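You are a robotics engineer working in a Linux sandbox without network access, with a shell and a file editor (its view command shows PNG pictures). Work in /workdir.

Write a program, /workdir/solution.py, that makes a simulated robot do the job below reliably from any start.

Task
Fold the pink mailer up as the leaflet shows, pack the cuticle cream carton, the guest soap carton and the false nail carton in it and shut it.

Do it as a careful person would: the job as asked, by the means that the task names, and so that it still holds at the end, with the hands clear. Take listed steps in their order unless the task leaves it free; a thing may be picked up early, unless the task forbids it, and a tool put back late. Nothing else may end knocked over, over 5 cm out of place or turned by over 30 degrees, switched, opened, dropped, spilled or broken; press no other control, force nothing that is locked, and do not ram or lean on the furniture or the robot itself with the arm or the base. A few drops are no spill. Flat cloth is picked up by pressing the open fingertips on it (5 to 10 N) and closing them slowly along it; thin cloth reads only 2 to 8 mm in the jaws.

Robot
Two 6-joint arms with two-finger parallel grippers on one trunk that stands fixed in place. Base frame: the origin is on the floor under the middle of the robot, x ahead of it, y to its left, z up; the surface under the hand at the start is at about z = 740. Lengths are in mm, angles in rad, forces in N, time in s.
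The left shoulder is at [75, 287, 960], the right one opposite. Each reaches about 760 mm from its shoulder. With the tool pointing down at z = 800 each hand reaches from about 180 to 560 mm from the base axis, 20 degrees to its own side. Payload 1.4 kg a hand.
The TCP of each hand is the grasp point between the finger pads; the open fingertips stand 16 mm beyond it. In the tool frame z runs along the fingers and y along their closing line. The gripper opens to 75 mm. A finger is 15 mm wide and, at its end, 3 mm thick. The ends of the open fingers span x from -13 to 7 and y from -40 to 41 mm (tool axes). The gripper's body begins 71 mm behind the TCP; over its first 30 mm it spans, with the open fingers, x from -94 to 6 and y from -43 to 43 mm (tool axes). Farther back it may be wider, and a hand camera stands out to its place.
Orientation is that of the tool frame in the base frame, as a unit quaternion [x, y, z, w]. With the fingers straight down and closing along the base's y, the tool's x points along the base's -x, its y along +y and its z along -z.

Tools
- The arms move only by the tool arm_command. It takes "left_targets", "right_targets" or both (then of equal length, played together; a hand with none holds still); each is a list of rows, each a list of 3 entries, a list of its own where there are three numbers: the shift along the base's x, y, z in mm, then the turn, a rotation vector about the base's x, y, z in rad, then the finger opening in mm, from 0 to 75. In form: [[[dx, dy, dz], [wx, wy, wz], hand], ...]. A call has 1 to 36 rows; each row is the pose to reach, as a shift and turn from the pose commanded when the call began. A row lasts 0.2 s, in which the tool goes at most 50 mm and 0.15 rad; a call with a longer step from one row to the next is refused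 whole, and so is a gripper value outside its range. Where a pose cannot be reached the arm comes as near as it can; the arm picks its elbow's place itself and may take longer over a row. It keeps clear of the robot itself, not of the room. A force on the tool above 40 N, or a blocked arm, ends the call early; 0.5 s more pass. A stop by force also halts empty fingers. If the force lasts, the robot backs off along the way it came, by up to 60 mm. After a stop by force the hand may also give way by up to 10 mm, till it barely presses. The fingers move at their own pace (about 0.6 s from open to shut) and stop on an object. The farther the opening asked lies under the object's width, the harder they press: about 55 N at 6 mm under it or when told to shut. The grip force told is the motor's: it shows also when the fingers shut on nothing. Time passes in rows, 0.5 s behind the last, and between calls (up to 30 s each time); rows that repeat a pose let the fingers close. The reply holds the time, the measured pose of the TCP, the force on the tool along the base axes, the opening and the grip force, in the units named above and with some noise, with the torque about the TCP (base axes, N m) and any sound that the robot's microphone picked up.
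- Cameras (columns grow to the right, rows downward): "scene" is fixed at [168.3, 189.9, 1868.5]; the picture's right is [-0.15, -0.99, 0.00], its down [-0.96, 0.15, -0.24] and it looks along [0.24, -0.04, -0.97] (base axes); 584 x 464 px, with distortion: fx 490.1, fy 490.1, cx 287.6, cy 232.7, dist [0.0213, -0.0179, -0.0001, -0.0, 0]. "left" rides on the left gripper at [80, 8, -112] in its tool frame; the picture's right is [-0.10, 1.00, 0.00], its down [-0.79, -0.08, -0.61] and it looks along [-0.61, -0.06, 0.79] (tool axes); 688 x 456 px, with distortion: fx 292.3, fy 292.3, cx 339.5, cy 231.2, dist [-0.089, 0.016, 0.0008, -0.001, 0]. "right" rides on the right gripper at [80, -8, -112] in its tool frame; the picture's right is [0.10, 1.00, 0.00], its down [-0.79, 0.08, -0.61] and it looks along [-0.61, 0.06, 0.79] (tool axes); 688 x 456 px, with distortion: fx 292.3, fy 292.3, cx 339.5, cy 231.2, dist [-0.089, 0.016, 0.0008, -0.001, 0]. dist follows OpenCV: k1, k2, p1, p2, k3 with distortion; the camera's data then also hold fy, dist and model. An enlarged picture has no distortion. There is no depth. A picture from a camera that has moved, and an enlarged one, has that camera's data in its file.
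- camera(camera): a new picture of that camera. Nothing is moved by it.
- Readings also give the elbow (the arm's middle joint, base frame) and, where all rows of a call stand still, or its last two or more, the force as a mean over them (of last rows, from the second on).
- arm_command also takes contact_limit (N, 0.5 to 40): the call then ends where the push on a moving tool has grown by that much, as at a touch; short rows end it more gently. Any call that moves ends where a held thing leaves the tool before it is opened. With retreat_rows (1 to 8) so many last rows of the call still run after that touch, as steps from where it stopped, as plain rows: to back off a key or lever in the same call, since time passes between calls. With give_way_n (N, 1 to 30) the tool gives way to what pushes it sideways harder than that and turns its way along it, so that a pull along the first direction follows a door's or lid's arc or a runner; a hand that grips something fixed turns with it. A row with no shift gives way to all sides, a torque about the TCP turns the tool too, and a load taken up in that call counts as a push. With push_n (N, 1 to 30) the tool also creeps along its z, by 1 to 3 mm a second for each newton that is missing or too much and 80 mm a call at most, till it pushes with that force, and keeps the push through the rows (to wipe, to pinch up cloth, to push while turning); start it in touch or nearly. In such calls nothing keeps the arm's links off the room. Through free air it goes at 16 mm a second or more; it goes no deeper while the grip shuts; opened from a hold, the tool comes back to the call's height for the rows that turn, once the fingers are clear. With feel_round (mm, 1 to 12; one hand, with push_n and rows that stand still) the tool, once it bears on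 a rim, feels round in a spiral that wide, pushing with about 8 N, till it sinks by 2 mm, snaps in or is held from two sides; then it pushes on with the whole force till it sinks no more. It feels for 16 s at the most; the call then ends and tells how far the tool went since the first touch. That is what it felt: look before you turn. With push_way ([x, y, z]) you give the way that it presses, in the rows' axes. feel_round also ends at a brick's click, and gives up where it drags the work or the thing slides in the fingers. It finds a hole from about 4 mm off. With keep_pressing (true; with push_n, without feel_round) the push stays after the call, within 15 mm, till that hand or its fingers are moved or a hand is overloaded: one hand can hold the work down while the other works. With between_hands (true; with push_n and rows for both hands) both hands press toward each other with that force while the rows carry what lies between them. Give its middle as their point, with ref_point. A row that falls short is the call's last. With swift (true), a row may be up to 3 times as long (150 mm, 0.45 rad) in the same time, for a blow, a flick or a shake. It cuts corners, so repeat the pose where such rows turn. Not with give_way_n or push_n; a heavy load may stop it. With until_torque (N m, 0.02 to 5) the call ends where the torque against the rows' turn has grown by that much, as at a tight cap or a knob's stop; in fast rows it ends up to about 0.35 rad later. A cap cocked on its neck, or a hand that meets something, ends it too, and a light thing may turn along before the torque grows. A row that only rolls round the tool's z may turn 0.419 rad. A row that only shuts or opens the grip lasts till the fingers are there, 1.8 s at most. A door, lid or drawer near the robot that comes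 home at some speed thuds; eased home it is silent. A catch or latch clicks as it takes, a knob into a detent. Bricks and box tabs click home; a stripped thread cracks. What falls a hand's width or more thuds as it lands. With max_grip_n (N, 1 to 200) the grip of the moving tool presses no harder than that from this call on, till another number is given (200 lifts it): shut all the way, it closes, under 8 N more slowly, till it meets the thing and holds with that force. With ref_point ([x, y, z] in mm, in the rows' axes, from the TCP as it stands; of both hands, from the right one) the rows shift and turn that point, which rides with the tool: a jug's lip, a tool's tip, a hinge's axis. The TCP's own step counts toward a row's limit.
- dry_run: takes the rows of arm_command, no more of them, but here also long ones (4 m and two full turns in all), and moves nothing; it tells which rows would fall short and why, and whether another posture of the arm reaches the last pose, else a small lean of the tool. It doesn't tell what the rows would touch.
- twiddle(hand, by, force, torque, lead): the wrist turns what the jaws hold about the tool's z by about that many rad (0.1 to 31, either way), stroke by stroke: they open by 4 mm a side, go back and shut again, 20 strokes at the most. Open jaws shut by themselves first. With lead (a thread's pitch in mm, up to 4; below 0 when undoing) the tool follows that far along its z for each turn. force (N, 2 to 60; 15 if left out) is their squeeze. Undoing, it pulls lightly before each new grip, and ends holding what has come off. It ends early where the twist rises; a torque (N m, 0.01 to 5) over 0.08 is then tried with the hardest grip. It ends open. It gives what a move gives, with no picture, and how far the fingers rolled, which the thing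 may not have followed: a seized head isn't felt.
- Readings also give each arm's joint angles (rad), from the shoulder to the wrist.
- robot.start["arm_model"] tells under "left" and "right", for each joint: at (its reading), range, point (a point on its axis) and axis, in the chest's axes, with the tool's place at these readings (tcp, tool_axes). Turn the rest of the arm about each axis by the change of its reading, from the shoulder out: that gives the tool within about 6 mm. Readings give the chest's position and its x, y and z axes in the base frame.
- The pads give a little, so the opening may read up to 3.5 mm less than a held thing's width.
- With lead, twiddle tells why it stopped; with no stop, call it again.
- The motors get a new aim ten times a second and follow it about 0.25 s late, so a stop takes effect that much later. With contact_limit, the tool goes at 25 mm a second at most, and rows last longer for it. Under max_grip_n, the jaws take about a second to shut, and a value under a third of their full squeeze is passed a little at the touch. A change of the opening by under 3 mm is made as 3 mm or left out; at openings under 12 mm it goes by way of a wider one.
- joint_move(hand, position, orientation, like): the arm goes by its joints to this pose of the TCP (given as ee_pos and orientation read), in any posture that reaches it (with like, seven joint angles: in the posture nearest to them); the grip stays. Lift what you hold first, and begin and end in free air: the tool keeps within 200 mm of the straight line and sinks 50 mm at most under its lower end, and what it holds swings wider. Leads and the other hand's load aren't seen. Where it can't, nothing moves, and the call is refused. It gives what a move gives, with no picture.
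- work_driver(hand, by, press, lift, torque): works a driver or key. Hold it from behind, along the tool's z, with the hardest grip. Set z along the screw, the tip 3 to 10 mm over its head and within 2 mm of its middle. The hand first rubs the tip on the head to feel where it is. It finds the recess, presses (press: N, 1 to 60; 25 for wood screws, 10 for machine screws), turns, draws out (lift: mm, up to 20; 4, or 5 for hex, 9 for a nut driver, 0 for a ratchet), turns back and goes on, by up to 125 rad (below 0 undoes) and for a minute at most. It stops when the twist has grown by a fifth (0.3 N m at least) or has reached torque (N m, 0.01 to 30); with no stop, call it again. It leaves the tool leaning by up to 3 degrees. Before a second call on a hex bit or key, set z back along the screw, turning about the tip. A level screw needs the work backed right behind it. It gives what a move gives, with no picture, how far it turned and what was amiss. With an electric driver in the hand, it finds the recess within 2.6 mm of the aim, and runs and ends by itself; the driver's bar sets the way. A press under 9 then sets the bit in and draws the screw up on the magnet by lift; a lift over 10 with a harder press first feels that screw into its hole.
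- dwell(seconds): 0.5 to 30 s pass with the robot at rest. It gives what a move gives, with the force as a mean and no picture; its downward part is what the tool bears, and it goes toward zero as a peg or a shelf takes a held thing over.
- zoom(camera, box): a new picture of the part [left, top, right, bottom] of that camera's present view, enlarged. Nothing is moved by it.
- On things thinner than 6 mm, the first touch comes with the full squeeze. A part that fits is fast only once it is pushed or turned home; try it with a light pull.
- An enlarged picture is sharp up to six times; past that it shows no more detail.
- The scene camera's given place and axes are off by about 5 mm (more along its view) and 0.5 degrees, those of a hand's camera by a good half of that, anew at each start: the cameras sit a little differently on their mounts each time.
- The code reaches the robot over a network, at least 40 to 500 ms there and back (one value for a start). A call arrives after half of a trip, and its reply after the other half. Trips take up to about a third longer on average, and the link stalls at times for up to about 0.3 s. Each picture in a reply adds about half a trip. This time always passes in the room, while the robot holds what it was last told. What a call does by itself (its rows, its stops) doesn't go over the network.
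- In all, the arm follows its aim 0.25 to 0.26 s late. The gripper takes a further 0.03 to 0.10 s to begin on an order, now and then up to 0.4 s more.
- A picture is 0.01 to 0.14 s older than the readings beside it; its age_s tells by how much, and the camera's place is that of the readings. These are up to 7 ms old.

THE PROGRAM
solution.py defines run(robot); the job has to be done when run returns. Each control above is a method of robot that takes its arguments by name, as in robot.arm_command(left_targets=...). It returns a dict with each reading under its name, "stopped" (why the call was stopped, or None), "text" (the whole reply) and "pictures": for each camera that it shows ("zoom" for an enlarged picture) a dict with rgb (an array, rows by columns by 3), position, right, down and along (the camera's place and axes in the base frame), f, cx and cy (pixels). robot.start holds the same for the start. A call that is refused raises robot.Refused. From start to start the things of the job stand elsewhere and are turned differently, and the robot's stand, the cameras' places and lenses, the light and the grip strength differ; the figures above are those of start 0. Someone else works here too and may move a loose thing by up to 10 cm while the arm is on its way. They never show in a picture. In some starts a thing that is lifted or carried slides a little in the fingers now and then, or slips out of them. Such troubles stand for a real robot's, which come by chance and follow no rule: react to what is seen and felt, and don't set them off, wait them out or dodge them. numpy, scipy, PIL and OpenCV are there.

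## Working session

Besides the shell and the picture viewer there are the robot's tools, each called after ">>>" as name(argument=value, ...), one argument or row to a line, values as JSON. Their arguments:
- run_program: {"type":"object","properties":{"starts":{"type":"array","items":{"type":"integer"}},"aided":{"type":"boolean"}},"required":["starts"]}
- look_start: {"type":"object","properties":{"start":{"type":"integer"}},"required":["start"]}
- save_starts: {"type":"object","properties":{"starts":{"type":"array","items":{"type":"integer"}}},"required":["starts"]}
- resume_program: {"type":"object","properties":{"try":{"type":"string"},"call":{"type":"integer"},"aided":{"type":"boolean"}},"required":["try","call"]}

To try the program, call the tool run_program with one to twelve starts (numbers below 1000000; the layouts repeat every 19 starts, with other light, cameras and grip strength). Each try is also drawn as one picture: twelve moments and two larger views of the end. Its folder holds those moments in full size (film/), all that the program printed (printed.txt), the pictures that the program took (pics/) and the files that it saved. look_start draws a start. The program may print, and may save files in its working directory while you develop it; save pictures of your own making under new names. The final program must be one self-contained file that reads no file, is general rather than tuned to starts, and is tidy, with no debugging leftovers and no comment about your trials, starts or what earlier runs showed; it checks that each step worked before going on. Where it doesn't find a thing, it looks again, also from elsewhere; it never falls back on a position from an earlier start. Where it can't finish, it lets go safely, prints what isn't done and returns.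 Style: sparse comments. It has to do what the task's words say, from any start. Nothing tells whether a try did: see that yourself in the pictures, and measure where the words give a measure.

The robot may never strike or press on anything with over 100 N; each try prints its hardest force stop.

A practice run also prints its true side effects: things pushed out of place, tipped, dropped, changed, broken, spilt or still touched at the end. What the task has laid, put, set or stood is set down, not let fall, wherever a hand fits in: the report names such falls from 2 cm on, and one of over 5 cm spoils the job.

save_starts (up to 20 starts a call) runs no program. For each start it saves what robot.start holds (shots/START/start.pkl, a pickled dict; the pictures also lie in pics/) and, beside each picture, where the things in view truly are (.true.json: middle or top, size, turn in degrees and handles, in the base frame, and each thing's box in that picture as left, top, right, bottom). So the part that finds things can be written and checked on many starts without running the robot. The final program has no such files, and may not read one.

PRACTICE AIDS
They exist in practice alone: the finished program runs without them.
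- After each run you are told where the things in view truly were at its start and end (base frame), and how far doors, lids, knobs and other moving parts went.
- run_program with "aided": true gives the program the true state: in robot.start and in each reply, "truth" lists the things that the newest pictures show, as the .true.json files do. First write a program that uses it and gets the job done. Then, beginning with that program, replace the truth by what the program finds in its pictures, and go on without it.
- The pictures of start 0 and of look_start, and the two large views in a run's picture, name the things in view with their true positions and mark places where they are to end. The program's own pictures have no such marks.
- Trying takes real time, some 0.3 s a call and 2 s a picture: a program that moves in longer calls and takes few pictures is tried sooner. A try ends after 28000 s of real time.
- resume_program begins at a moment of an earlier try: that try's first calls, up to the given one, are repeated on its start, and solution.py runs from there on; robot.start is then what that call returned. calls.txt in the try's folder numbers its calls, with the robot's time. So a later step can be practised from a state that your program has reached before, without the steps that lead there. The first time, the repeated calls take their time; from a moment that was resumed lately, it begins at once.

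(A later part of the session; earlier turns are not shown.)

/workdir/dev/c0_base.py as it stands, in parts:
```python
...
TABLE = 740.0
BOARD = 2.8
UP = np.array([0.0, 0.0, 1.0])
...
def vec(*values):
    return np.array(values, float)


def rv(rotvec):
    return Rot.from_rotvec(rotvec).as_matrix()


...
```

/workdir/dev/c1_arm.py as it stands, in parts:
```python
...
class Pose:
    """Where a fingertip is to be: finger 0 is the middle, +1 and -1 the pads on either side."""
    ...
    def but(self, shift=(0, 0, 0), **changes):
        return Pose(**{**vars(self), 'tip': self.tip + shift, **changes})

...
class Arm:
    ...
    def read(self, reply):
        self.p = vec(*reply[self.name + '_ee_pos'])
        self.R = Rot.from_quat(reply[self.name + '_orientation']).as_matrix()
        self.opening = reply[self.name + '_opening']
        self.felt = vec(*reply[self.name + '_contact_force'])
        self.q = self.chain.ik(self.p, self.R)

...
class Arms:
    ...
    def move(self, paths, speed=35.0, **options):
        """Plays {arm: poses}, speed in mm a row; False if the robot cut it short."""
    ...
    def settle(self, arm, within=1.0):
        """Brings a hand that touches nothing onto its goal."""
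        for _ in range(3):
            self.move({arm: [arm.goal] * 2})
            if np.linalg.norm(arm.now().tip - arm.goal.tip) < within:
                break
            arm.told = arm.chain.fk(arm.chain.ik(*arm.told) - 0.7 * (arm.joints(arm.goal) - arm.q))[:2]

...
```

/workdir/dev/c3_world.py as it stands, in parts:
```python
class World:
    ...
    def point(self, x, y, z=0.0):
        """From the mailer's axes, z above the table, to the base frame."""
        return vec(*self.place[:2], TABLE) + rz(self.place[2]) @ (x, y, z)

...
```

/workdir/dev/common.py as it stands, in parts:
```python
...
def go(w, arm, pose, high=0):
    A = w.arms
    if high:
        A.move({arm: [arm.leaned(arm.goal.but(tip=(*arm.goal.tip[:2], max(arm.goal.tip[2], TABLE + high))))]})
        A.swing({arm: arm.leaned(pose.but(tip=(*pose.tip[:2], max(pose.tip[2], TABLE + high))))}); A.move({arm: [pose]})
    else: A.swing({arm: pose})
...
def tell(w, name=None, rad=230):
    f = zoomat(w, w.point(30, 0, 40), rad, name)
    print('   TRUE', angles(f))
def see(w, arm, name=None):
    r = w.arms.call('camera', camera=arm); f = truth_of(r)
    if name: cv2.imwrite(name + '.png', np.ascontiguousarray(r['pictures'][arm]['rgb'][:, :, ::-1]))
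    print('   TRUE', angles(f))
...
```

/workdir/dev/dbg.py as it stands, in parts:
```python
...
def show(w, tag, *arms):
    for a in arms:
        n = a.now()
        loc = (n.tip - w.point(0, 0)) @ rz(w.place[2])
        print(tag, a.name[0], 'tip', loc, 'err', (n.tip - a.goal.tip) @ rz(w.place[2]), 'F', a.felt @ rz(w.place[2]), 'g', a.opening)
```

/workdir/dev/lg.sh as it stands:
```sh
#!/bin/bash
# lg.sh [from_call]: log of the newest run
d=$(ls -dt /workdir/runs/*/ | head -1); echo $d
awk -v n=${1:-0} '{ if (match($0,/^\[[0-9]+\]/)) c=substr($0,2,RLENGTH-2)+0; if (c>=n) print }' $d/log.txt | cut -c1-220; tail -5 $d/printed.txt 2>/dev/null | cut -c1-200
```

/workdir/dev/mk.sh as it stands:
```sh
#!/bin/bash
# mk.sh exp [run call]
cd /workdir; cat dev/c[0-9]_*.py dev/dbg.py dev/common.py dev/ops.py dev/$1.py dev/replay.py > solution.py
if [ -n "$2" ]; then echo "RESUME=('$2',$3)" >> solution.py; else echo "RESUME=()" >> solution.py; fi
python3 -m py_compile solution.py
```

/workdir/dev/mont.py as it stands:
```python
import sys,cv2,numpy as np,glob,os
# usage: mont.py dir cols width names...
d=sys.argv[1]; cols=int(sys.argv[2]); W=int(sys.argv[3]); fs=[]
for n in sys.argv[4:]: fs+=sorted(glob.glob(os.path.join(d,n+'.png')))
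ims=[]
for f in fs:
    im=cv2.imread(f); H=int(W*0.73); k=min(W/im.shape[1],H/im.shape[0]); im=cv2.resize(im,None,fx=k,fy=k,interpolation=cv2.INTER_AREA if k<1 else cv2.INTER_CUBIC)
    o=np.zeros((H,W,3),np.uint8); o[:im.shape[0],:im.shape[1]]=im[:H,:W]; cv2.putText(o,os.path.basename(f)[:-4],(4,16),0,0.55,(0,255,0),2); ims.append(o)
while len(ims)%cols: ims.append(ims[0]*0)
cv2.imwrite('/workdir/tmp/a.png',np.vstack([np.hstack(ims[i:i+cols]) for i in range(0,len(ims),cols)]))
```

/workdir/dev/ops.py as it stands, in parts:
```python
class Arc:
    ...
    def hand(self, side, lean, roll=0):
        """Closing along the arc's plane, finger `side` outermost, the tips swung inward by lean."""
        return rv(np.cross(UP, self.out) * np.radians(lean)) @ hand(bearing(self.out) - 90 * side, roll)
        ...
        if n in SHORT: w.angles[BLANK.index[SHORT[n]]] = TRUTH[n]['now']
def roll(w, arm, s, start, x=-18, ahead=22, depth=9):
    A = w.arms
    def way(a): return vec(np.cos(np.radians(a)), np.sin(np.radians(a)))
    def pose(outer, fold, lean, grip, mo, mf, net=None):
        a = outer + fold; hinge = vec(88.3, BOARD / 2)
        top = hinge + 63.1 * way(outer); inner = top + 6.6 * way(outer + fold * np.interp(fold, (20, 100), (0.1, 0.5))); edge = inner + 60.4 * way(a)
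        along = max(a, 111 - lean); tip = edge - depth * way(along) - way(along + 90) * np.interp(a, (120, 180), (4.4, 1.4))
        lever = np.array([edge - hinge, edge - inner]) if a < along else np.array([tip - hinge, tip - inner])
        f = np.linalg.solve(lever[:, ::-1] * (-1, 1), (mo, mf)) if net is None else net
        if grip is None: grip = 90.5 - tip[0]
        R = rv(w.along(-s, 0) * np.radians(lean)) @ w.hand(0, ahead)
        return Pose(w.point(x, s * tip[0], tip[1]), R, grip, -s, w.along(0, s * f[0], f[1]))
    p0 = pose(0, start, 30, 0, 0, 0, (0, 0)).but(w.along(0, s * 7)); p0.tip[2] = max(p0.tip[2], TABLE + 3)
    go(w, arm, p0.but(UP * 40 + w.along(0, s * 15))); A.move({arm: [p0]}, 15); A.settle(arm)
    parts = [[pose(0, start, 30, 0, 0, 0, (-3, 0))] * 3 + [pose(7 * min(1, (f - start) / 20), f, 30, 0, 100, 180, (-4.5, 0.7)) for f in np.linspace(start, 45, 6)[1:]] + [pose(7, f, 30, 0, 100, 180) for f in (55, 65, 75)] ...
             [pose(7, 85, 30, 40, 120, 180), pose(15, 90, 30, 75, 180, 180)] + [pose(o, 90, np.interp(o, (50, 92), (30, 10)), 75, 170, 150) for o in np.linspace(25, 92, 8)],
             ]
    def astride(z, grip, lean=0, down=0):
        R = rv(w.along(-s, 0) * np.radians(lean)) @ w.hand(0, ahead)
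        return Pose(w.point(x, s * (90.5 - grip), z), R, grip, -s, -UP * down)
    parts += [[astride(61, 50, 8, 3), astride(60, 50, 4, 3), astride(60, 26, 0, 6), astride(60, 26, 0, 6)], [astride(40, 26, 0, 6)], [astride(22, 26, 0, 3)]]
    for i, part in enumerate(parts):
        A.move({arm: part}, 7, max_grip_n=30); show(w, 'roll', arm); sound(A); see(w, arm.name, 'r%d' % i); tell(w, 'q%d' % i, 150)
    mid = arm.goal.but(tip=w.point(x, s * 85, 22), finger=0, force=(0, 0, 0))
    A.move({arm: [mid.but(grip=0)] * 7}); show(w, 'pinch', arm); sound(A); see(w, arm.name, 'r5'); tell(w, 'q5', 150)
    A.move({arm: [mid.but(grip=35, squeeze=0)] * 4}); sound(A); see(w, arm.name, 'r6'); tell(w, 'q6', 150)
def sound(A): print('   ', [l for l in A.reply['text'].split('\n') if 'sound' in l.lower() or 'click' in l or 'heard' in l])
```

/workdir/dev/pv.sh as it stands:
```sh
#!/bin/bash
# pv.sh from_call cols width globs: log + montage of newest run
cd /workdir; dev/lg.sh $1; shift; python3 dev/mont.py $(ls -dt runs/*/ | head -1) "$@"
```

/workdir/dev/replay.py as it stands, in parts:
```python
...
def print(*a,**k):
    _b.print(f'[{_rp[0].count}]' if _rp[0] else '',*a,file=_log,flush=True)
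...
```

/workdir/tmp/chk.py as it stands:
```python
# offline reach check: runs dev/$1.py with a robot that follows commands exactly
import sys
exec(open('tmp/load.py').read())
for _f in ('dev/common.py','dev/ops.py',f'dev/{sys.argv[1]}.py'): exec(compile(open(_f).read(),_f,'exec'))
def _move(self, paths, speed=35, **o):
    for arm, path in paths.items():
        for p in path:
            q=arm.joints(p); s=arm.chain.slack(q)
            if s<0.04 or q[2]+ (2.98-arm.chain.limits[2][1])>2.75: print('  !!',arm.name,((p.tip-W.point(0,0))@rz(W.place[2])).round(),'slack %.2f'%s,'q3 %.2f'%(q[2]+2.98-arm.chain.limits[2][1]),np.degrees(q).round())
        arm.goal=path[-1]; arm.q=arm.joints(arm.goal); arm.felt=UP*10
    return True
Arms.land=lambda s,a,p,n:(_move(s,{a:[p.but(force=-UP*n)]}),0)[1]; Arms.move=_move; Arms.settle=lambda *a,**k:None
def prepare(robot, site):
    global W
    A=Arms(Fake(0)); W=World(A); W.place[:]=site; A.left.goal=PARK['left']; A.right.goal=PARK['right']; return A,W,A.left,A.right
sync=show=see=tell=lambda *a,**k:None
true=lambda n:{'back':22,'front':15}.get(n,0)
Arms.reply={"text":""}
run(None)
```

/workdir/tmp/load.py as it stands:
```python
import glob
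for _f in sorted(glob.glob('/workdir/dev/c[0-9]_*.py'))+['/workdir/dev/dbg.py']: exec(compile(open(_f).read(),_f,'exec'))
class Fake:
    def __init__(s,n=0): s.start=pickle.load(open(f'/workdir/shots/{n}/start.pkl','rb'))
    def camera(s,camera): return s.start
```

>>> resume_program(
  try="040_start0",
  call=277,
  aided=true,
)

```text
start 0: the program ran to its end; ended at 461 s after 15 calls; force stops 0; side effects: gift is still touched; gift left inner is still touched; picture: runs/041_start0/film.png
truly, at the start (base frame, mm): pink mailer middle [381.0, 204.0, 741.0], turned -89.0 degrees; cuticle cream carton middle [433.0, -132.0, 753.0], turned 134.0 degrees; pink mailer top [385.0, 204.0, 743.0], turned -89.0 degrees; guest soap carton middle [389.0, -173.0, 752.0], turned 134.0 degrees; false nail carton middle [344.0, -216.0, 752.0], turned 134.0 degrees; gift tray middle [389.0, -173.0, 746.0], turned 134.0 degrees; pink mailer right front ear middle [301.0, 95.0, 741.0], turned to -0.0 degrees (shut 90.0, open 0.0); pink mailer right inner wall middle [384.0, 15.0, 741.0], turned to -0.0 degrees (shut 90.0, open 0.0); pink mailer front wall middle [299.0, 202.0, 741.0], turned to 0.0 degrees (shut 90.0, open 0.0); pink mailer right outer wall middle [383.0, 84.0, 741.0], turned to -0.0 degrees (shut 90.0, open 0.0); pink mailer right wall top middle [383.0, 49.0, 741.0], turned to -0.0 degrees (shut 90.0, open 0.0); pink mailer right back ear middle [464.0, 97.0, 741.0], turned to 0.0 degrees (shut 90.0, open 0.0); pink mailer left front ear middle [298.0, 310.0, 741.0], turned to -0.0 degrees (shut 90.0, open 0.0); pink mailer back wall middle [464.0, 205.0, 741.0], turned to -0.0 degrees (shut 90.0, open 0.0); pink mailer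 left outer wall middle [379.0, 324.0, 741.0], turned to -0.0 degrees (shut 90.0, open 0.0); pink mailer left wall top middle [379.0, 358.0, 741.0], turned to -0.0 degrees (shut 90.0, open 0.0)
truly, at the end (base frame, mm): pink mailer middle [355.0, 261.0, 741.0], turned -108.0 degrees; cuticle cream carton middle [433.0, -132.0, 753.0], turned 134.0 degrees; pink mailer top [359.0, 260.0, 743.0], turned -108.0 degrees; guest soap carton middle [389.0, -173.0, 752.0], turned 134.0 degrees; false nail carton middle [344.0, -216.0, 752.0], turned 134.0 degrees; pink mailer left front ear middle [341.0, 355.0, 778.0], turned to 89.4 degrees (shut 90.0, open 0.0); pink mailer left outer wall middle [382.0, 345.0, 773.0], turned to 89.9 degrees (shut 90.0, open 0.0); pink mailer left inner wall middle [378.0, 333.0, 780.0], turned to 118.1 degrees (shut 90.0, open 0.0); pink mailer left wall top middle [381.0, 343.0, 807.0], turned to 46.7 degrees (shut 90.0, open 0.0); pink mailer right outer wall middle [318.0, 147.0, 742.0], turned to 0.3 degrees (shut 90.0, open 0.0); pink mailer left back ear middle [426.0, 328.0, 779.0], turned to 89.5 degrees (shut 90.0, open 0.0); pink mailer right front ear middle [262.0, 178.0, 769.0], turned to -1.1 degrees (shut 90.0, open 0.0); pink mailer right back ear middle [386.0, 138.0, 767.0], turned to -1.1 degrees (shut 90.0, open 0.0); pink mailer right wall top middle [308.0, 114.0, 742.0], turned to -0.2 degrees (shut 90.0, open 0.0); pink mailer front wall middle [295.0, 281.0, 770.0], turned to 68.1 degrees (shut 90.0, open 0.0); pink mailer back wall middle [419.0, 241.0, 769.0], turned to 60.1 degrees (shut 90.0, open 0.0)
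truly, parts that move: pink mailer right front ear turns from 90 (shut) to 0 (open) degrees: -0 at the start, -1.1 to -0 on the way, -1.1 at the end; pink mailer right inner wall turns from 90 (shut) to 0 (open) degrees: -0 at the start, -0 to 0.3 on the way, 0.2 at the end; pink mailer front wall turns from 90 (shut) to 0 (open) degrees: 0 at the start, 0 to 76.5 on the way, 68.1 at the end; pink mailer right outer wall turns from 90 (shut) to 0 (open) degrees: -0 at the start, -0 to 0.3 on the way, 0.3 at the end; pink mailer right wall top turns from 90 (shut) to 0 (open) degrees: -0 at the start, -0.2 to -0 on the way, -0.2 at the end; pink mailer right back ear turns from 90 (shut) to 0 (open) degrees: 0 at the start, -2.9 to 0.2 on the way, -1.1 at the end; pink mailer left front ear turns from 90 (shut) to 0 (open) degrees: -0 at the start, -1.1 to 133.7 on the way, 89.4 at the end; pink mailer back wall turns from 90 (shut) to 0 (open) degrees: -0 at the start, -0 to 76.3 on the way, 60.1 at the end
```

```bash
cd /workdir && dev/pv.sh 277 4 400 'r[2-6]' 'q[456]' 
```

```text
/workdir/runs/041_start0/
[277]    TRUE [355.0, 261.0, 741.0] yaw -18.0 tilt 0 | back=59.8 front=68.0 bearL=89.5 fearL=89.5 innerL=90.6 outerL=90.0 topL=12.0 bearR=-1.1 fearR=-1.1
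[278] roll l tip [-17.2  63.3  54.2] err [ 0.8 -1.2 -5.8] F [ 1.1 -0.2  1.2] g 38.4
[278]     []
[279]    TRUE [355.0, 261.0, 741.0] yaw -18.0 tilt 0 | back=59.8 front=68.1 bearL=88.1 fearL=93.6 innerL=120.9 outerL=87.6 topL=1.6 bearR=-1.1 fearR=-1.1
[280]    TRUE [355.0, 261.0, 741.0] yaw -18.0 tilt 0 | back=59.8 front=68.3 bearL=89.4 fearL=97.2 innerL=123.7 outerL=89.8 topL=-0.8 bearR=-1.1 fearR=-1.1
[281] roll l tip [-18.5  64.2  34.6] err [-0.5 -0.3 -5.4] F [-1.  -1.3  7.5] g 26.2
[281]     []
[282]    TRUE [355.0, 261.0, 741.0] yaw -18.0 tilt 0 | back=59.8 front=68.4 bearL=90.0 fearL=90.0 innerL=128.2 outerL=90.4 topL=23.7 bearR=-1.1 fearR=-1.1
[283]    TRUE [355.0, 261.0, 741.0] yaw -18.0 tilt 0 | back=59.8 front=68.4 bearL=90.0 fearL=90.0 innerL=127.9 outerL=90.4 topL=24.2 bearR=-1.1 fearR=-1.1
[284] roll l tip [-18.1  64.8  17.2] err [-0.1  0.3 -4.8] F [-0.4 -1.7  5.4] g 26.2
[284]     []
[285]    TRUE [355.0, 261.0, 741.0] yaw -18.0 tilt 0 | back=59.9 front=68.4 bearL=90.0 fearL=90.0 innerL=124.2 outerL=90.4 topL=36.7 bearR=-1.1 fearR=-1.1
[286]    TRUE [355.0, 261.0, 741.0] yaw -18.0 tilt 0 | back=59.9 front=68.4 bearL=90.0 fearL=90.0 innerL=123.8 outerL=90.4 topL=37.3 bearR=-1.1 fearR=-1.1
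[287] pinch l tip [-17.   85.6  16.3] err [ 1.   0.6 -5.7] F [-1.1 -4.5 -0.4] g 8.7
[287]     []
[288]    TRUE [355.0, 261.0, 742.0] yaw -18.0 tilt 0 | back=60.1 front=68.3 bearL=89.7 fearL=89.7 innerL=122.9 outerL=90.3 topL=56.5 bearR=-1.1 fearR=-1.1
[289]    TRUE [355.0, 261.0, 742.0] yaw -18.0 tilt 0 | back=60.1 front=68.3 bearL=89.7 fearL=89.7 innerL=122.7 outerL=90.3 topL=56.7 bearR=-1.1 fearR=-1.1
[290]     []
[291]    TRUE [355.0, 261.0, 741.0] yaw -18.0 tilt 0 | back=60.1 front=68.1 bearL=89.5 fearL=89.4 innerL=118.0 outerL=89.9 topL=46.7 bearR=-1.1 fearR=-1.1
[292]    TRUE [355.0, 261.0, 741.0] yaw -18.0 tilt 0 | back=60.1 front=68.1 bearL=89.5 fearL=89.4 innerL=118.1 outerL=89.9 topL=46.7 bearR=-1.1 fearR=-1.1
```

View /workdir/tmp/a.png

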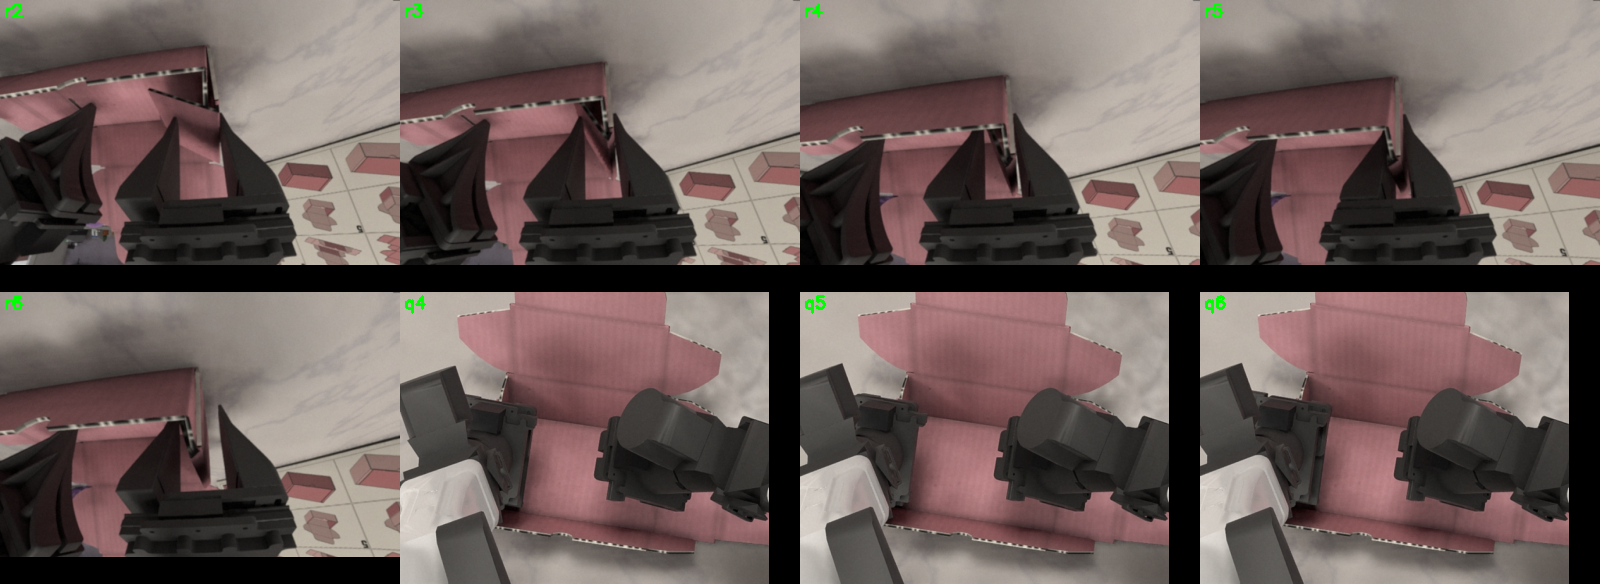

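```bash
cd /workdir && python3 - <<'E'
s=open('dev/ops.py').read()
a=s.index("def roll(")
s=s[:a]+'''def roll(w, arm, s, start, x=-18, ahead=22, depth=9):
    A = w.arms
    def way(a): return vec(np.cos(np.radians(a)), np.sin(np.radians(a)))
    def pose(outer, top, inner, lean, grip, f, depth=depth):
        a = outer + top + inner
        edge = vec(88.3, BOARD / 2) + 63.1 * way(outer) + 6.6 * way(outer + top) + 60.4 * way(a)
        along = max(a, 111 - lean); tip = edge - depth * way(along) - way(along + 90) * np.interp(a, (120, 180), (4.4, 1.4))
        f = f[0] * way(a + 90) - f[1] * way(a)
        R = rv(w.along(-s, 0) * np.radians(lean)) @ w.hand(0, ahead)
        return Pose(w.point(x, s * tip[0], tip[1]), R, grip, -s, w.along(0, s * f[0], f[1]))
    def astride(z, grip, lean=0, down=0):
        R = rv(w.along(-s, 0) * np.radians(lean)) @ w.hand(0, ahead)
        return Pose(w.point(x, s * (90.5 - grip), z), R, grip, -s, -UP * down)
    p0 = pose(0, 0, start, 33, 0, (0, 0)).but(w.along(0, s * 7)); p0.tip[2] = max(p0.tip[2], TABLE + 3)
    go(w, arm, p0.but(UP * 40 + w.along(0, s * 15))); A.move({arm: [p0]}, 15); A.settle(arm)
    parts = [[pose(0, 0, start, 33, 0, (0, 2.5))] * 3 + [pose(o, 3, start + 4, 33, 0, (1.5, np.interp(o, (20, 60), (2.5, 0))), np.interp(o, (20, 70), (9, 22))) for o in np.linspace(3, 90, 14)],
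             [pose(90, t, start + 10, 25, 0, (3.5, 0), 22) for t in (10, 20, 30, 40)],
             [pose(90, 45, start + 10, 15, 30, (3.5, 0), 22)] * 2 + [pose(90, t, start + 10, 10, 45, (4, 0), 22) for t in (50, 60, 70)] + [astride(62, 42, 5, 4)],
             [astride(55, 36, 0, 5), astride(40, 30, 0, 5)], [astride(22, 26, 0, 3)]]
    for i, part in enumerate(parts):
        A.move({arm: part}, 7, max_grip_n=30); show(w, 'roll', arm); sound(A); see(w, arm.name, 'r%d' % i)
    mid = arm.goal.but(tip=w.point(x, s * 85, 22), finger=0, force=(0, 0, 0))
    A.move({arm: [mid.but(grip=0)] * 7}); show(w, 'pinch', arm); sound(A); see(w, arm.name, 'r5')
    A.move({arm: [mid.but(grip=35, squeeze=0)] * 4}); sound(A); see(w, arm.name, 'r6'); tell(w, 'q6', 150)
def sound(A): print('   ', [l for l in A.reply['text'].split('\\n') if 'sound' in l.lower() or 'click' in l or 'heard' in l])
'''
open('dev/ops.py','w').write(s)
E
python3 tmp/chk.py e20 | tail -12 && dev/mk.sh e20 041_start0 266
```

```text
back
held
ears
land 0
side peeled
    []
    []
    []
    []
    []
    []
    []
```

>>> resume_program(
  try="041_start0",
  call=266,
  aided=true,
)

```text
start 0: the program ran to its end; ended at 461 s after 21 calls; force stops 0; side effects: gift is still touched; gift left inner is still touched; picture: runs/042_start0/film.png
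truly, at the start (base frame, mm): pink mailer middle [381.0, 204.0, 741.0], turned -89.0 degrees; cuticle cream carton middle [433.0, -132.0, 753.0], turned 134.0 degrees; pink mailer top [385.0, 204.0, 743.0], turned -89.0 degrees; guest soap carton middle [389.0, -173.0, 752.0], turned 134.0 degrees; false nail carton middle [344.0, -216.0, 752.0], turned 134.0 degrees; gift tray middle [389.0, -173.0, 746.0], turned 134.0 degrees; pink mailer right front ear middle [301.0, 95.0, 741.0], turned to -0.0 degrees (shut 90.0, open 0.0); pink mailer right inner wall middle [384.0, 15.0, 741.0], turned to -0.0 degrees (shut 90.0, open 0.0); pink mailer front wall middle [299.0, 202.0, 741.0], turned to 0.0 degrees (shut 90.0, open 0.0); pink mailer right outer wall middle [383.0, 84.0, 741.0], turned to -0.0 degrees (shut 90.0, open 0.0); pink mailer right wall top middle [383.0, 49.0, 741.0], turned to -0.0 degrees (shut 90.0, open 0.0); pink mailer right back ear middle [464.0, 97.0, 741.0], turned to 0.0 degrees (shut 90.0, open 0.0); pink mailer left front ear middle [298.0, 310.0, 741.0], turned to -0.0 degrees (shut 90.0, open 0.0); pink mailer back wall middle [464.0, 205.0, 741.0], turned to -0.0 degrees (shut 90.0, open 0.0); pink mailer left outer wall middle [379.0, 324.0, 741.0], turned to -0.0 degrees (shut 90.0, open 0.0); pink mailer left wall top middle [379.0, 358.0, 741.0], turned to -0.0 degrees (shut 90.0, open 0.0)
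truly, at the end (base frame, mm): pink mailer middle [355.0, 261.0, 741.0], turned -108.0 degrees; cuticle cream carton middle [433.0, -132.0, 753.0], turned 134.0 degrees; pink mailer top [359.0, 260.0, 743.0], turned -108.0 degrees; guest soap carton middle [389.0, -173.0, 752.0], turned 134.0 degrees; false nail carton middle [344.0, -216.0, 752.0], turned 134.0 degrees; pink mailer left front ear middle [341.0, 355.0, 778.0], turned to 89.4 degrees (shut 90.0, open 0.0); pink mailer left outer wall middle [382.0, 345.0, 773.0], turned to 89.9 degrees (shut 90.0, open 0.0); pink mailer left inner wall middle [378.0, 333.0, 780.0], turned to 117.9 degrees (shut 90.0, open 0.0); pink mailer left wall top middle [381.0, 343.0, 807.0], turned to 46.9 degrees (shut 90.0, open 0.0); pink mailer right outer wall middle [318.0, 147.0, 742.0], turned to 0.4 degrees (shut 90.0, open 0.0); pink mailer left back ear middle [425.0, 328.0, 779.0], turned to 89.5 degrees (shut 90.0, open 0.0); pink mailer right back ear middle [386.0, 138.0, 767.0], turned to -1.1 degrees (shut 90.0, open 0.0); pink mailer right front ear middle [262.0, 178.0, 769.0], turned to -1.1 degrees (shut 90.0, open 0.0); pink mailer right wall top middle [308.0, 114.0, 742.0], turned to -0.2 degrees (shut 90.0, open 0.0); pink mailer front wall middle [295.0, 281.0, 770.0], turned to 67.7 degrees (shut 90.0, open 0.0); pink mailer back wall middle [419.0, 241.0, 769.0], turned to 60.1 degrees (shut 90.0, open 0.0)
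truly, parts that move: pink mailer right front ear turns from 90 (shut) to 0 (open) degrees: -0 at the start, -1.1 to -0 on the way, -1.1 at the end; pink mailer right inner wall turns from 90 (shut) to 0 (open) degrees: -0 at the start, -0 to 0.3 on the way, 0.2 at the end; pink mailer front wall turns from 90 (shut) to 0 (open) degrees: 0 at the start, 0 to 76.5 on the way, 67.7 at the end; pink mailer right outer wall turns from 90 (shut) to 0 (open) degrees: -0 at the start, -0 to 0.4 on the way, 0.4 at the end; pink mailer right wall top turns from 90 (shut) to 0 (open) degrees: -0 at the start, -0.2 to -0 on the way, -0.2 at the end; pink mailer right back ear turns from 90 (shut) to 0 (open) degrees: 0 at the start, -2.9 to 0.2 on the way, -1.1 at the end; pink mailer left front ear turns from 90 (shut) to 0 (open) degrees: -0 at the start, -1.1 to 133.7 on the way, 89.4 at the end; pink mailer back wall turns from 90 (shut) to 0 (open) degrees: -0 at the start, -0 to 76.3 on the way, 60.1 at the end
```

```bash
cd /workdir && dev/pv.sh 267 4 400 'r[0-6]' 'q6' 
```

```text
/workdir/runs/042_start0/
[273] roll l tip [-14.2  87.8 105.2] err [ 3.8  4.9 -4.2] F [1.6 4.7 0.4] g 0.0
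[273]     []
[274]    TRUE [354.0, 261.0, 741.0] yaw -17.0 tilt 0 | back=59.8 front=68.0 bearL=83.6 fearL=84.9 innerL=23.8 outerL=79.8 topL=8.6 bearR=-1.1 fearR=-1.1
[275] roll l tip [-14.5  55.2  91.3] err [ 3.5  1.7 -1.7] F [1.2 2.2 2.4] g 0.0
[275]     []
[276]    TRUE [354.0, 261.0, 741.0] yaw -17.0 tilt 0 | back=59.8 front=68.0 bearL=90.0 fearL=90.0 innerL=38.0 outerL=90.4 topL=21.3 bearR=-1.1 fearR=-1.1
[277] roll l tip [-17.8  55.7  55.5] err [ 0.2  7.2 -6.5] F [1.3 1.5 0.6] g 41.4
[277]     []
[278]    TRUE [354.0, 261.0, 741.0] yaw -17.0 tilt 0 | back=59.8 front=67.9 bearL=85.1 fearL=86.0 innerL=99.8 outerL=82.4 topL=23.1 bearR=-1.1 fearR=-1.1
[279] roll l tip [-19.9  62.3  33.7] err [-1.9  1.8 -6.3] F [ 0.5 -1.3  3.6] g 28.9
[279]     []
[280]    TRUE [354.0, 261.0, 741.0] yaw -17.0 tilt 0 | back=59.8 front=67.9 bearL=90.0 fearL=89.9 innerL=128.8 outerL=90.3 topL=21.9 bearR=-1.1 fearR=-1.1
[281] roll l tip [-18.6  64.7  16.2] err [-0.6  0.2 -5.8] F [ 0.4 -2.6  4.7] g 26.2
[281]     []
[282]    TRUE [354.0, 261.0, 741.0] yaw -17.0 tilt 0 | back=59.8 front=67.9 bearL=90.0 fearL=90.0 innerL=123.9 outerL=90.4 topL=37.2 bearR=-1.1 fearR=-1.1
[283] pinch l tip [-18.1  85.6  16.4] err [-0.1  0.6 -5.6] F [ 0.2 -3.9 -5.4] g 8.7
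[283]     []
[284]    TRUE [355.0, 261.0, 742.0] yaw -18.0 tilt 0 | back=60.0 front=67.9 bearL=89.7 fearL=89.7 innerL=122.9 outerL=90.3 topL=56.5 bearR=-1.1 fearR=-1.1
[285]     []
[286]    TRUE [355.0, 261.0, 741.0] yaw -18.0 tilt 0 | back=60.1 front=67.7 bearL=89.5 fearL=89.4 innerL=117.9 outerL=89.9 topL=46.9 bearR=-1.1 fearR=-1.1
[287]    TRUE [355.0, 261.0, 741.0] yaw -18.0 tilt 0 | back=60.1 front=67.7 bearL=89.5 fearL=89.4 innerL=117.9 outerL=89.9 topL=46.9 bearR=-1.1 fearR=-1.1
```

View /workdir/tmp/a.png

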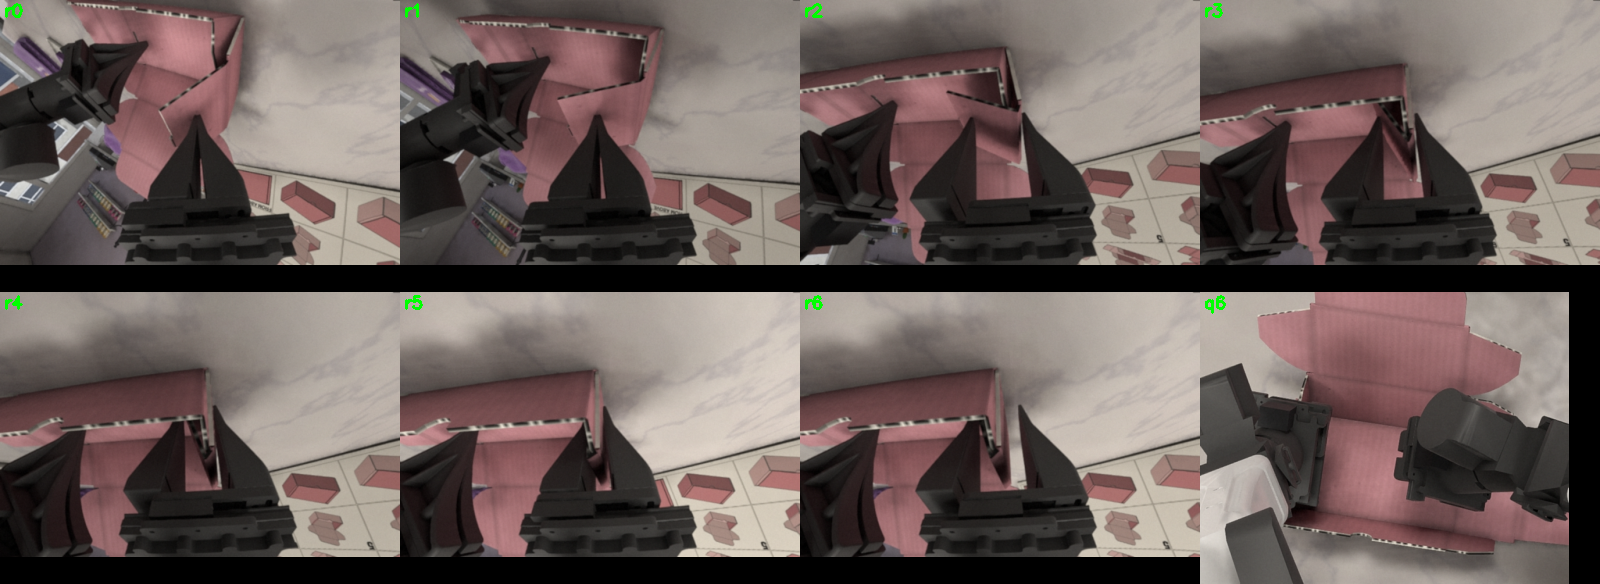

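```bash
cd /workdir && python3 - <<'E'
s=open('dev/ops.py').read()
a=s.index("    parts = [[pose(0, 0, start, 33")
b=s.index("    for i, part in enumerate(parts):")
s=s[:a]+'''    parts = [[pose(0, 0, start, 33, 0, (0, 2.5))] * 3 + [pose(o, 3, start + 4, 33, 0, (np.interp(o, (70, 90), (1.5, 3)), np.interp(o, (20, 60), (2.5, 1))), np.interp(o, (20, 90), (9, 42))) for o in np.linspace(3, 90, 14)],
             [pose(90, t, start + 10, 25, 0, (7, 0), 42) for t in (10, 20, 30, 40)],
             [pose(90, 50, start + 10, 15, 0, (7, 0), 42), pose(90, 60, start + 10, 10, 0, (7, 0), 42)] + [pose(90, 60, start + 10, 5, 26, (7, 0), 42)] * 3,
             [astride(60, 26, 0, 5)], [astride(50, 26, 0, 5)], [astride(22, 26, 0, 3)]]
'''+s[b:].replace("'r5'","'r7'").replace("'r6'","'r8'")
open('dev/ops.py','w').write(s)
E
python3 tmp/chk.py e20 | grep '!!'; dev/mk.sh e20 041_start0 266
```

```text
(no output)
```

>>> resume_program(
  try="041_start0",
  call=266,
  aided=true,
)

```text
start 0: the program ran to its end; ended at 461 s after 23 calls; force stops 1, the hardest at 43 N; side effects: gift is still touched; gift left inner is still touched; picture: runs/043_start0/film.png
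truly, at the start (base frame, mm): pink mailer middle [381.0, 204.0, 741.0], turned -89.0 degrees; cuticle cream carton middle [433.0, -132.0, 753.0], turned 134.0 degrees; pink mailer top [385.0, 204.0, 743.0], turned -89.0 degrees; guest soap carton middle [389.0, -173.0, 752.0], turned 134.0 degrees; false nail carton middle [344.0, -216.0, 752.0], turned 134.0 degrees; gift tray middle [389.0, -173.0, 746.0], turned 134.0 degrees; pink mailer right front ear middle [301.0, 95.0, 741.0], turned to -0.0 degrees (shut 90.0, open 0.0); pink mailer right inner wall middle [384.0, 15.0, 741.0], turned to -0.0 degrees (shut 90.0, open 0.0); pink mailer front wall middle [299.0, 202.0, 741.0], turned to 0.0 degrees (shut 90.0, open 0.0); pink mailer right outer wall middle [383.0, 84.0, 741.0], turned to -0.0 degrees (shut 90.0, open 0.0); pink mailer right wall top middle [383.0, 49.0, 741.0], turned to -0.0 degrees (shut 90.0, open 0.0); pink mailer right back ear middle [464.0, 97.0, 741.0], turned to 0.0 degrees (shut 90.0, open 0.0); pink mailer left front ear middle [298.0, 310.0, 741.0], turned to -0.0 degrees (shut 90.0, open 0.0); pink mailer back wall middle [464.0, 205.0, 741.0], turned to -0.0 degrees (shut 90.0, open 0.0); pink mailer left outer wall middle [379.0, 324.0, 741.0], turned to -0.0 degrees (shut 90.0, open 0.0); pink mailer left wall top middle [379.0, 358.0, 741.0], turned to -0.0 degrees (shut 90.0, open 0.0)
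truly, at the end (base frame, mm): pink mailer middle [360.0, 290.0, 743.0], turned -112.0 degrees; cuticle cream carton middle [433.0, -132.0, 753.0], turned 134.0 degrees; pink mailer top [364.0, 288.0, 744.0], turned -112.0 degrees; guest soap carton middle [389.0, -173.0, 752.0], turned 134.0 degrees; false nail carton middle [344.0, -216.0, 752.0], turned 134.0 degrees; pink mailer right outer wall middle [316.0, 178.0, 744.0], turned to 0.0 degrees (shut 90.0, open 0.0); pink mailer left inner wall middle [386.0, 354.0, 781.0], turned to 82.8 degrees (shut 90.0, open 0.0); pink mailer left front ear middle [353.0, 385.0, 778.0], turned to 88.5 degrees (shut 90.0, open 0.0); pink mailer left outer wall middle [394.0, 373.0, 773.0], turned to 88.2 degrees (shut 90.0, open 0.0); pink mailer left wall top middle [393.0, 371.0, 806.0], turned to 69.2 degrees (shut 90.0, open 0.0); pink mailer front wall middle [301.0, 314.0, 771.0], turned to 67.4 degrees (shut 90.0, open 0.0); pink mailer right back ear middle [382.0, 165.0, 770.0], turned to -1.1 degrees (shut 90.0, open 0.0); pink mailer right wall top middle [303.0, 146.0, 745.0], turned to -0.2 degrees (shut 90.0, open 0.0); pink mailer right front ear middle [261.0, 214.0, 772.0], turned to -1.1 degrees (shut 90.0, open 0.0); pink mailer left back ear middle [435.0, 352.0, 779.0], turned to 88.5 degrees (shut 90.0, open 0.0); pink mailer back wall middle [423.0, 265.0, 770.0], turned to 60.5 degrees (shut 90.0, open 0.0)
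truly, parts that move: pink mailer right front ear turns from 90 (shut) to 0 (open) degrees: -0 at the start, -1.1 to -0 on the way, -1.1 at the end; pink mailer right inner wall turns from 90 (shut) to 0 (open) degrees: -0 at the start, -0 to 0.2 on the way, 0.2 at the end; pink mailer front wall turns from 90 (shut) to 0 (open) degrees: 0 at the start, 0 to 71.5 on the way, 67.4 at the end; pink mailer right outer wall turns from 90 (shut) to 0 (open) degrees: -0 at the start, -0 to -0 on the way, 0 at the end; pink mailer right wall top turns from 90 (shut) to 0 (open) degrees: -0 at the start, -0.2 to -0 on the way, -0.2 at the end; pink mailer right back ear turns from 90 (shut) to 0 (open) degrees: 0 at the start, -1.1 to 0 on the way, -1.1 at the end; pink mailer left front ear turns from 90 (shut) to 0 (open) degrees: -0 at the start, -0 to 103.4 on the way, 88.5 at the end; pink mailer back wall turns from 90 (shut) to 0 (open) degrees: -0 at the start, -0 to 61.5 on the way, 60.5 at the end
```

```bash
cd /workdir && dev/pv.sh 267 4 400 'r[0-8]' | grep -v '^\[[0-9]*\] *\[\]' 
```

```text
/workdir/runs/043_start0/
[273] roll l tip [-15.   91.7  85.3] err [ 3.   4.  -4.7] F [ 0.4  3.8 -0.1] g 0.0
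[274]    TRUE [355.0, 261.0, 741.0] yaw -18.0 tilt 0 | back=59.7 front=67.9 bearL=85.9 fearL=86.6 innerL=20.3 outerL=83.7 topL=6.9 bearR=-1.1 fearR=-1.1
[275] roll l tip [-15.2  67.4  81.3] err [ 2.8 -2.8 -0.7] F [2.  2.8 4.3] g 0.0
[276]    TRUE [355.0, 261.0, 741.0] yaw -18.0 tilt 0 | back=59.8 front=67.9 bearL=99.9 fearL=103.4 innerL=34.6 outerL=95.2 topL=19.6 bearR=-1.1 fearR=-1.1
[277] roll l tip [-17.4  50.2  71.1] err [  0.6 -14.9  -2.7] F [ 1.9 -3.   7. ] g 25.8
[278]    TRUE [355.0, 261.0, 741.0] yaw -18.0 tilt 0 | back=59.9 front=67.7 bearL=85.8 fearL=86.5 innerL=33.2 outerL=83.6 topL=74.7 bearR=-1.1 fearR=-1.1
[279] roll l tip [-17.7  50.   59.4] err [  0.3 -14.5  -0.6] F [-2.  -5.6 19.4] g 25.8
[280]    TRUE [355.0, 261.0, 741.0] yaw -18.0 tilt 0 | back=60.0 front=67.6 bearL=88.9 fearL=88.5 innerL=81.7 outerL=88.2 topL=69.9 bearR=-1.1 fearR=-1.1
[281] roll l tip [-18.1  47.6  45.4] err [ -0.1 -16.9  -4.6] F [-0.4 -7.2 11.8] g 25.8
[282]    TRUE [355.0, 261.0, 741.0] yaw -18.0 tilt 0 | back=60.1 front=67.5 bearL=89.1 fearL=88.8 innerL=96.5 outerL=88.8 topL=66.9 bearR=-1.1 fearR=-1.1
[283] CUT stopped in row 4 (left hand): the force on the tool passed its limit at 43 N (the readings are from after the stop); the commanded pose is now the measured one []
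[283] roll l tip [-17.5  32.9  28. ] err [-0.4 -0.2 -0.3] F [-0.5 -4.3  4. ] g 26.2
[284]    TRUE [355.0, 262.0, 741.0] yaw -18.0 tilt 0 | back=60.4 front=67.5 bearL=88.9 fearL=88.7 innerL=86.5 outerL=88.4 topL=68.4 bearR=-1.1 fearR=-1.1
[285] pinch l tip [-18.   84.1  21.8] err [ 0.  -0.9 -0.2] F [-1.4 -2.7  1.9] g 0.0
[286]    TRUE [360.0, 286.0, 741.0] yaw -22.0 tilt 0 | front=67.4 bearL=88.6 fearL=88.7 innerL=90.2 outerL=88.4 topL=64.9 bearR=-1.1 fearR=-1.1
[288]    TRUE [360.0, 289.0, 743.0] yaw -22.0 tilt 1 | back=60.5 front=67.4 bearL=88.5 fearL=88.5 innerL=83.5 outerL=88.2 topL=68.6 bearR=-1.1 fearR=-1.1
[289]    TRUE [360.0, 290.0, 743.0] yaw -22.0 tilt 1 | back=60.5 front=67.4 bearL=88.5 fearL=88.5 innerL=83.0 outerL=88.2 topL=69.0 bearR=-1.1 fearR=-1.1
```

```bash
cd /workdir && python3 - <<'E'
s=open('dev/ops.py').read()
a=s.index("             [pose(90, 50, start + 10, 15, 0, (7, 0), 42)")
b=s.index("    A.move({arm: [mid.but(grip=35")
s=s[:a]+'''             [pose(90, 50, start + 10, 15, 0, (7, 0), 42), pose(90, 58, start + 10, 10, 0, (6, 0), 42)] + [pose(90, 58, start + 10, 5, g, (6, 0), 42).but(w.along(0, s * 5)) for g in (12, 24, 36, 42, 42)],
             [astride(60, 42, 0, 5), astride(52, 40, 0, 5)], [astride(z, g, 0, 4) for z, g in zip(np.linspace(49, 30, 6), np.linspace(38, 20, 6))],
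             [astride(z, g, 0, 3).but(squeeze=q) for z, g, q in ((27, 16, 0), (24, 12, 0), (22, 9, 1), (20, 9, 9), (18, 9, 9), (16, 9, 9), (14, 9, 9))]]
    for i, part in enumerate(parts):
        A.move({arm: part}, 7, max_grip_n=12); show(w, 'roll', arm); sound(A); see(w, arm.name, 'r%d' % i)
    mid = arm.goal.but(tip=w.point(x, s * 85, 14), finger=0, force=(0, 0, 0), squeeze=0)
    A.move({arm: [mid.but(grip=0)] * 7}, max_grip_n=40); show(w, 'pinch', arm); sound(A); see(w, arm.name, 'r7')
'''+s[b:]
open('dev/ops.py','w').write(s)
E
python3 tmp/chk.py e20 | grep '!!'; dev/mk.sh e20 043_start0 276
```

```text
(no output)
```

>>> resume_program(
  try="043_start0",
  call=276,
  aided=true,
)

```text
start 0: the program ran to its end; ended at 465 s after 13 calls; force stops 5, the hardest at 65 N; side effects: gift left inner is still touched; picture: runs/044_start0/film.png
truly, at the start (base frame, mm): pink mailer middle [381.0, 204.0, 741.0], turned -89.0 degrees; cuticle cream carton middle [433.0, -132.0, 753.0], turned 134.0 degrees; pink mailer top [385.0, 204.0, 743.0], turned -89.0 degrees; guest soap carton middle [389.0, -173.0, 752.0], turned 134.0 degrees; false nail carton middle [344.0, -216.0, 752.0], turned 134.0 degrees; gift tray middle [389.0, -173.0, 746.0], turned 134.0 degrees; pink mailer right front ear middle [301.0, 95.0, 741.0], turned to -0.0 degrees (shut 90.0, open 0.0); pink mailer right inner wall middle [384.0, 15.0, 741.0], turned to -0.0 degrees (shut 90.0, open 0.0); pink mailer front wall middle [299.0, 202.0, 741.0], turned to 0.0 degrees (shut 90.0, open 0.0); pink mailer right outer wall middle [383.0, 84.0, 741.0], turned to -0.0 degrees (shut 90.0, open 0.0); pink mailer right wall top middle [383.0, 49.0, 741.0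], turned to -0.0 degrees (shut 90.0, open 0.0); pink mailer right back ear middle [464.0, 97.0, 741.0], turned to 0.0 degrees (shut 90.0, open 0.0); pink mailer left front ear middle [298.0, 310.0, 741.0], turned to -0.0 degrees (shut 90.0, open 0.0); pink mailer back wall middle [464.0, 205.0, 741.0], turned to -0.0 degrees (shut 90.0, open 0.0); pink mailer left outer wall middle [379.0, 324.0, 741.0], turned to -0.0 degrees (shut 90.0, open 0.0); pink mailer left wall top middle [379.0, 358.0, 741.0], turned to -0.0 degrees (shut 90.0, open 0.0)
truly, at the end (base frame, mm): pink mailer middle [363.0, 264.0, 741.0], turned -109.0 degrees; cuticle cream carton middle [433.0, -132.0, 753.0], turned 134.0 degrees; pink mailer top [366.0, 263.0, 743.0], turned -109.0 degrees; guest soap carton middle [389.0, -173.0, 752.0], turned 134.0 degrees; false nail carton middle [344.0, -216.0, 752.0], turned 134.0 degrees; pink mailer left inner wall middle [388.0, 340.0, 805.0], turned to 70.4 degrees (shut 90.0, open 0.0); pink mailer left wall top middle [398.0, 370.0, 803.0], turned to 43.8 degrees (shut 90.0, open 0.0); pink mailer left front ear middle [350.0, 363.0, 778.0], turned to 78.3 degrees (shut 90.0, open 0.0); pink mailer right outer wall middle [324.0, 150.0, 742.0], turned to 0.1 degrees (shut 90.0, open 0.0); pink mailer left outer wall middle [395.0, 360.0, 771.0], turned to 66.8 degrees (shut 90.0, open 0.0); pink mailer right front ear middle [268.0, 182.0, 769.0], turned to -1.1 degrees (shut 90.0, open 0.0); pink mailer right back ear middle [392.0, 141.0, 767.0], turned to -1.1 degrees (shut 90.0, open 0.0); pink mailer left back ear middle [436.0, 335.0, 778.0], turned to 76.0 degrees (shut 90.0, open 0.0); pink mailer right wall top middle [313.0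, 117.0, 742.0], turned to -0.2 degrees (shut 90.0, open 0.0); pink mailer front wall middle [302.0, 284.0, 770.0], turned to 66.8 degrees (shut 90.0, open 0.0); pink mailer back wall middle [426.0, 243.0, 769.0], turned to 60.3 degrees (shut 90.0, open 0.0)
truly, parts that move: pink mailer right front ear turns from 90 (shut) to 0 (open) degrees: -0 at the start, -1.1 to -0 on the way, -1.1 at the end; pink mailer right inner wall turns from 90 (shut) to 0 (open) degrees: -0 at the start, -0 to 0.2 on the way, 0.2 at the end; pink mailer front wall turns from 90 (shut) to 0 (open) degrees: 0 at the start, 0 to 71.5 on the way, 66.8 at the end; pink mailer right outer wall turns from 90 (shut) to 0 (open) degrees: -0 at the start, -0 to 0.1 on the way, 0.1 at the end; pink mailer right wall top turns from 90 (shut) to 0 (open) degrees: -0 at the start, -0.2 to -0 on the way, -0.2 at the end; pink mailer right back ear turns from 90 (shut) to 0 (open) degrees: 0 at the start, -1.1 to 0 on the way, -1.1 at the end; pink mailer left front ear turns from 90 (shut) to 0 (open) degrees: -0 at the start, -0 to 103.4 on the way, 78.3 at the end; pink mailer back wall turns from 90 (shut) to 0 (open) degrees: -0 at the start, -0 to 61.5 on the way, 60.3 at the end
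```

```bash
cd /workdir && dev/pv.sh 277 4 400 'r[0-8]' | grep -v '^\[[0-9]*\] *\[\]' 
```

```text
/workdir/runs/044_start0/
[277] roll l tip [-17.   59.9  72.4] err [  1.  -10.5  -2.3] F [-2.2 -6.  11.2] g 42.2
[278]    TRUE [355.0, 261.0, 741.0] yaw -18.0 tilt 0 | back=60.9 front=67.7 bearL=73.9 fearL=76.8 innerL=33.4 outerL=63.3 topL=74.5 bearR=-1.1 fearR=-1.1
[279] CUT stopped in row 6 (left hand): the force on the tool passed its limit at 57 N (the readings are from after the stop); the commanded pose is now the measured one []
[279] roll l tip [-16.   56.6  66.3] err [-0.6 -0.3 -0.6] F [-5.  -2.4 22.2] g 39.9
[280]    TRUE [355.0, 261.0, 741.0] yaw -18.0 tilt 0 | back=60.6 front=67.4 bearL=76.1 fearL=78.7 innerL=70.3 outerL=66.8 topL=43.8 bearR=-1.1 fearR=-1.1
[281] CUT stopped in row 4 (left hand): the force on the tool passed its limit at 56 N (the readings are from after the stop); the commanded pose is now the measured one []
[281] roll l tip [-15.5  66.9  66.3] err [-0.5 -0.3 -0.5] F [-5.  -1.8 21. ] g 39.9
[282]    TRUE [355.0, 261.0, 741.0] yaw -18.0 tilt 0 | back=60.6 front=67.2 bearL=76.3 fearL=78.6 innerL=71.1 outerL=67.1 topL=43.1 bearR=-1.1 fearR=-1.1
[283] CUT stopped in row 3 (left hand): the force on the tool passed its limit at 48 N (the readings are from after the stop); the commanded pose is now the measured one []
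[283] roll l tip [-14.6  74.1  66.4] err [-0.4 -0.2 -0.4] F [-4.3 -2.  22. ] g 35.0
[284]    TRUE [355.0, 261.0, 742.0] yaw -18.0 tilt 0 | back=60.6 front=67.1 bearL=76.2 fearL=78.5 innerL=70.1 outerL=67.0 topL=44.1 bearR=-1.1 fearR=-1.1
[285] CUT stopped in row 2 (left hand): the force on the tool passed its limit at 62 N (the readings are from after the stop); the commanded pose is now the measured one []
[285] pinch l tip [-11.8  80.6  66.5] err [0. 0. 0.] F [-4.8 -1.4 22. ] g 22.0
[286]    TRUE [356.0, 262.0, 742.0] yaw -18.0 tilt 0 | back=60.5 front=66.9 bearL=76.3 fearL=78.5 innerL=70.4 outerL=67.2 topL=43.8 bearR=-1.1 fearR=-1.1
[287] CUT stopped in row 2 (left hand): the force on the tool passed its limit at 65 N (the readings are from after the stop); the commanded pose is now the measured one []
[288]    TRUE [363.0, 264.0, 741.0] yaw -18.0 tilt 0 | back=60.3 front=66.8 bearL=76.1 fearL=78.4 innerL=70.9 outerL=66.9 topL=43.3 bearR=-1.1 fearR=-1.1
[289]    TRUE [363.0, 264.0, 741.0] yaw -19.0 tilt 0 | back=60.3 front=66.8 bearL=76.0 fearL=78.3 innerL=70.5 outerL=66.8 topL=43.7 bearR=-1.1 fearR=-1.1
```

```bash
cd /workdir && python3 - <<'E'
s=open('dev/ops.py').read()
a=s.index("             [pose(90, t, start + 10, 25, 0, (7, 0), 42)")
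b=s.index("    for i, part in enumerate(parts):")
s=s[:a]+'''             [pose(90, t, start + 10, 30, g, (6, 0), 42) for t, g in ((0, 0), (5, 15), (10, 30), (20, 42), (30, 42), (40, 42))],
             [astride(74, 40, 30, 6), astride(68, 36, 28, 6), astride(62, 34, 24, 6)], [astride(56, 32, 20, 6), astride(44, 29, 10, 5)], [astride(38, 26, 6, 4), astride(32, 22, 3, 4), astride(27, 18, 0, 4)],
             [astride(z, g, 0, 3).but(squeeze=q) for z, g, q in ((24, 14, 0), (22, 9, 1), (20, 9, 9), (18, 9, 9), (16, 9, 9), (14, 9, 9))]]
'''+s[b:]
s=s.replace("return Pose(w.point(x, s * (90.5 - grip), z), R, grip, -s, -UP * down)","return Pose(w.point(x, s * (90.5 - grip * np.cos(np.radians(lean))), z), R, grip, -s, w.along(0, -s * min(2.5, lean / 4), -down))")
s=s.replace("A.move({arm: part}, 7, max_grip_n=12); show","ok = A.move({arm: part}, 7, max_grip_n=12); show").replace("see(w, arm.name, 'r%d' % i)\n","see(w, arm.name, 'r%d' % i)\n        if not ok: return\n")
open('dev/ops.py','w').write(s)
E
python3 tmp/chk.py e20 | grep '!!'; dev/mk.sh e20 043_start0 274
```

```text
(no output)
```

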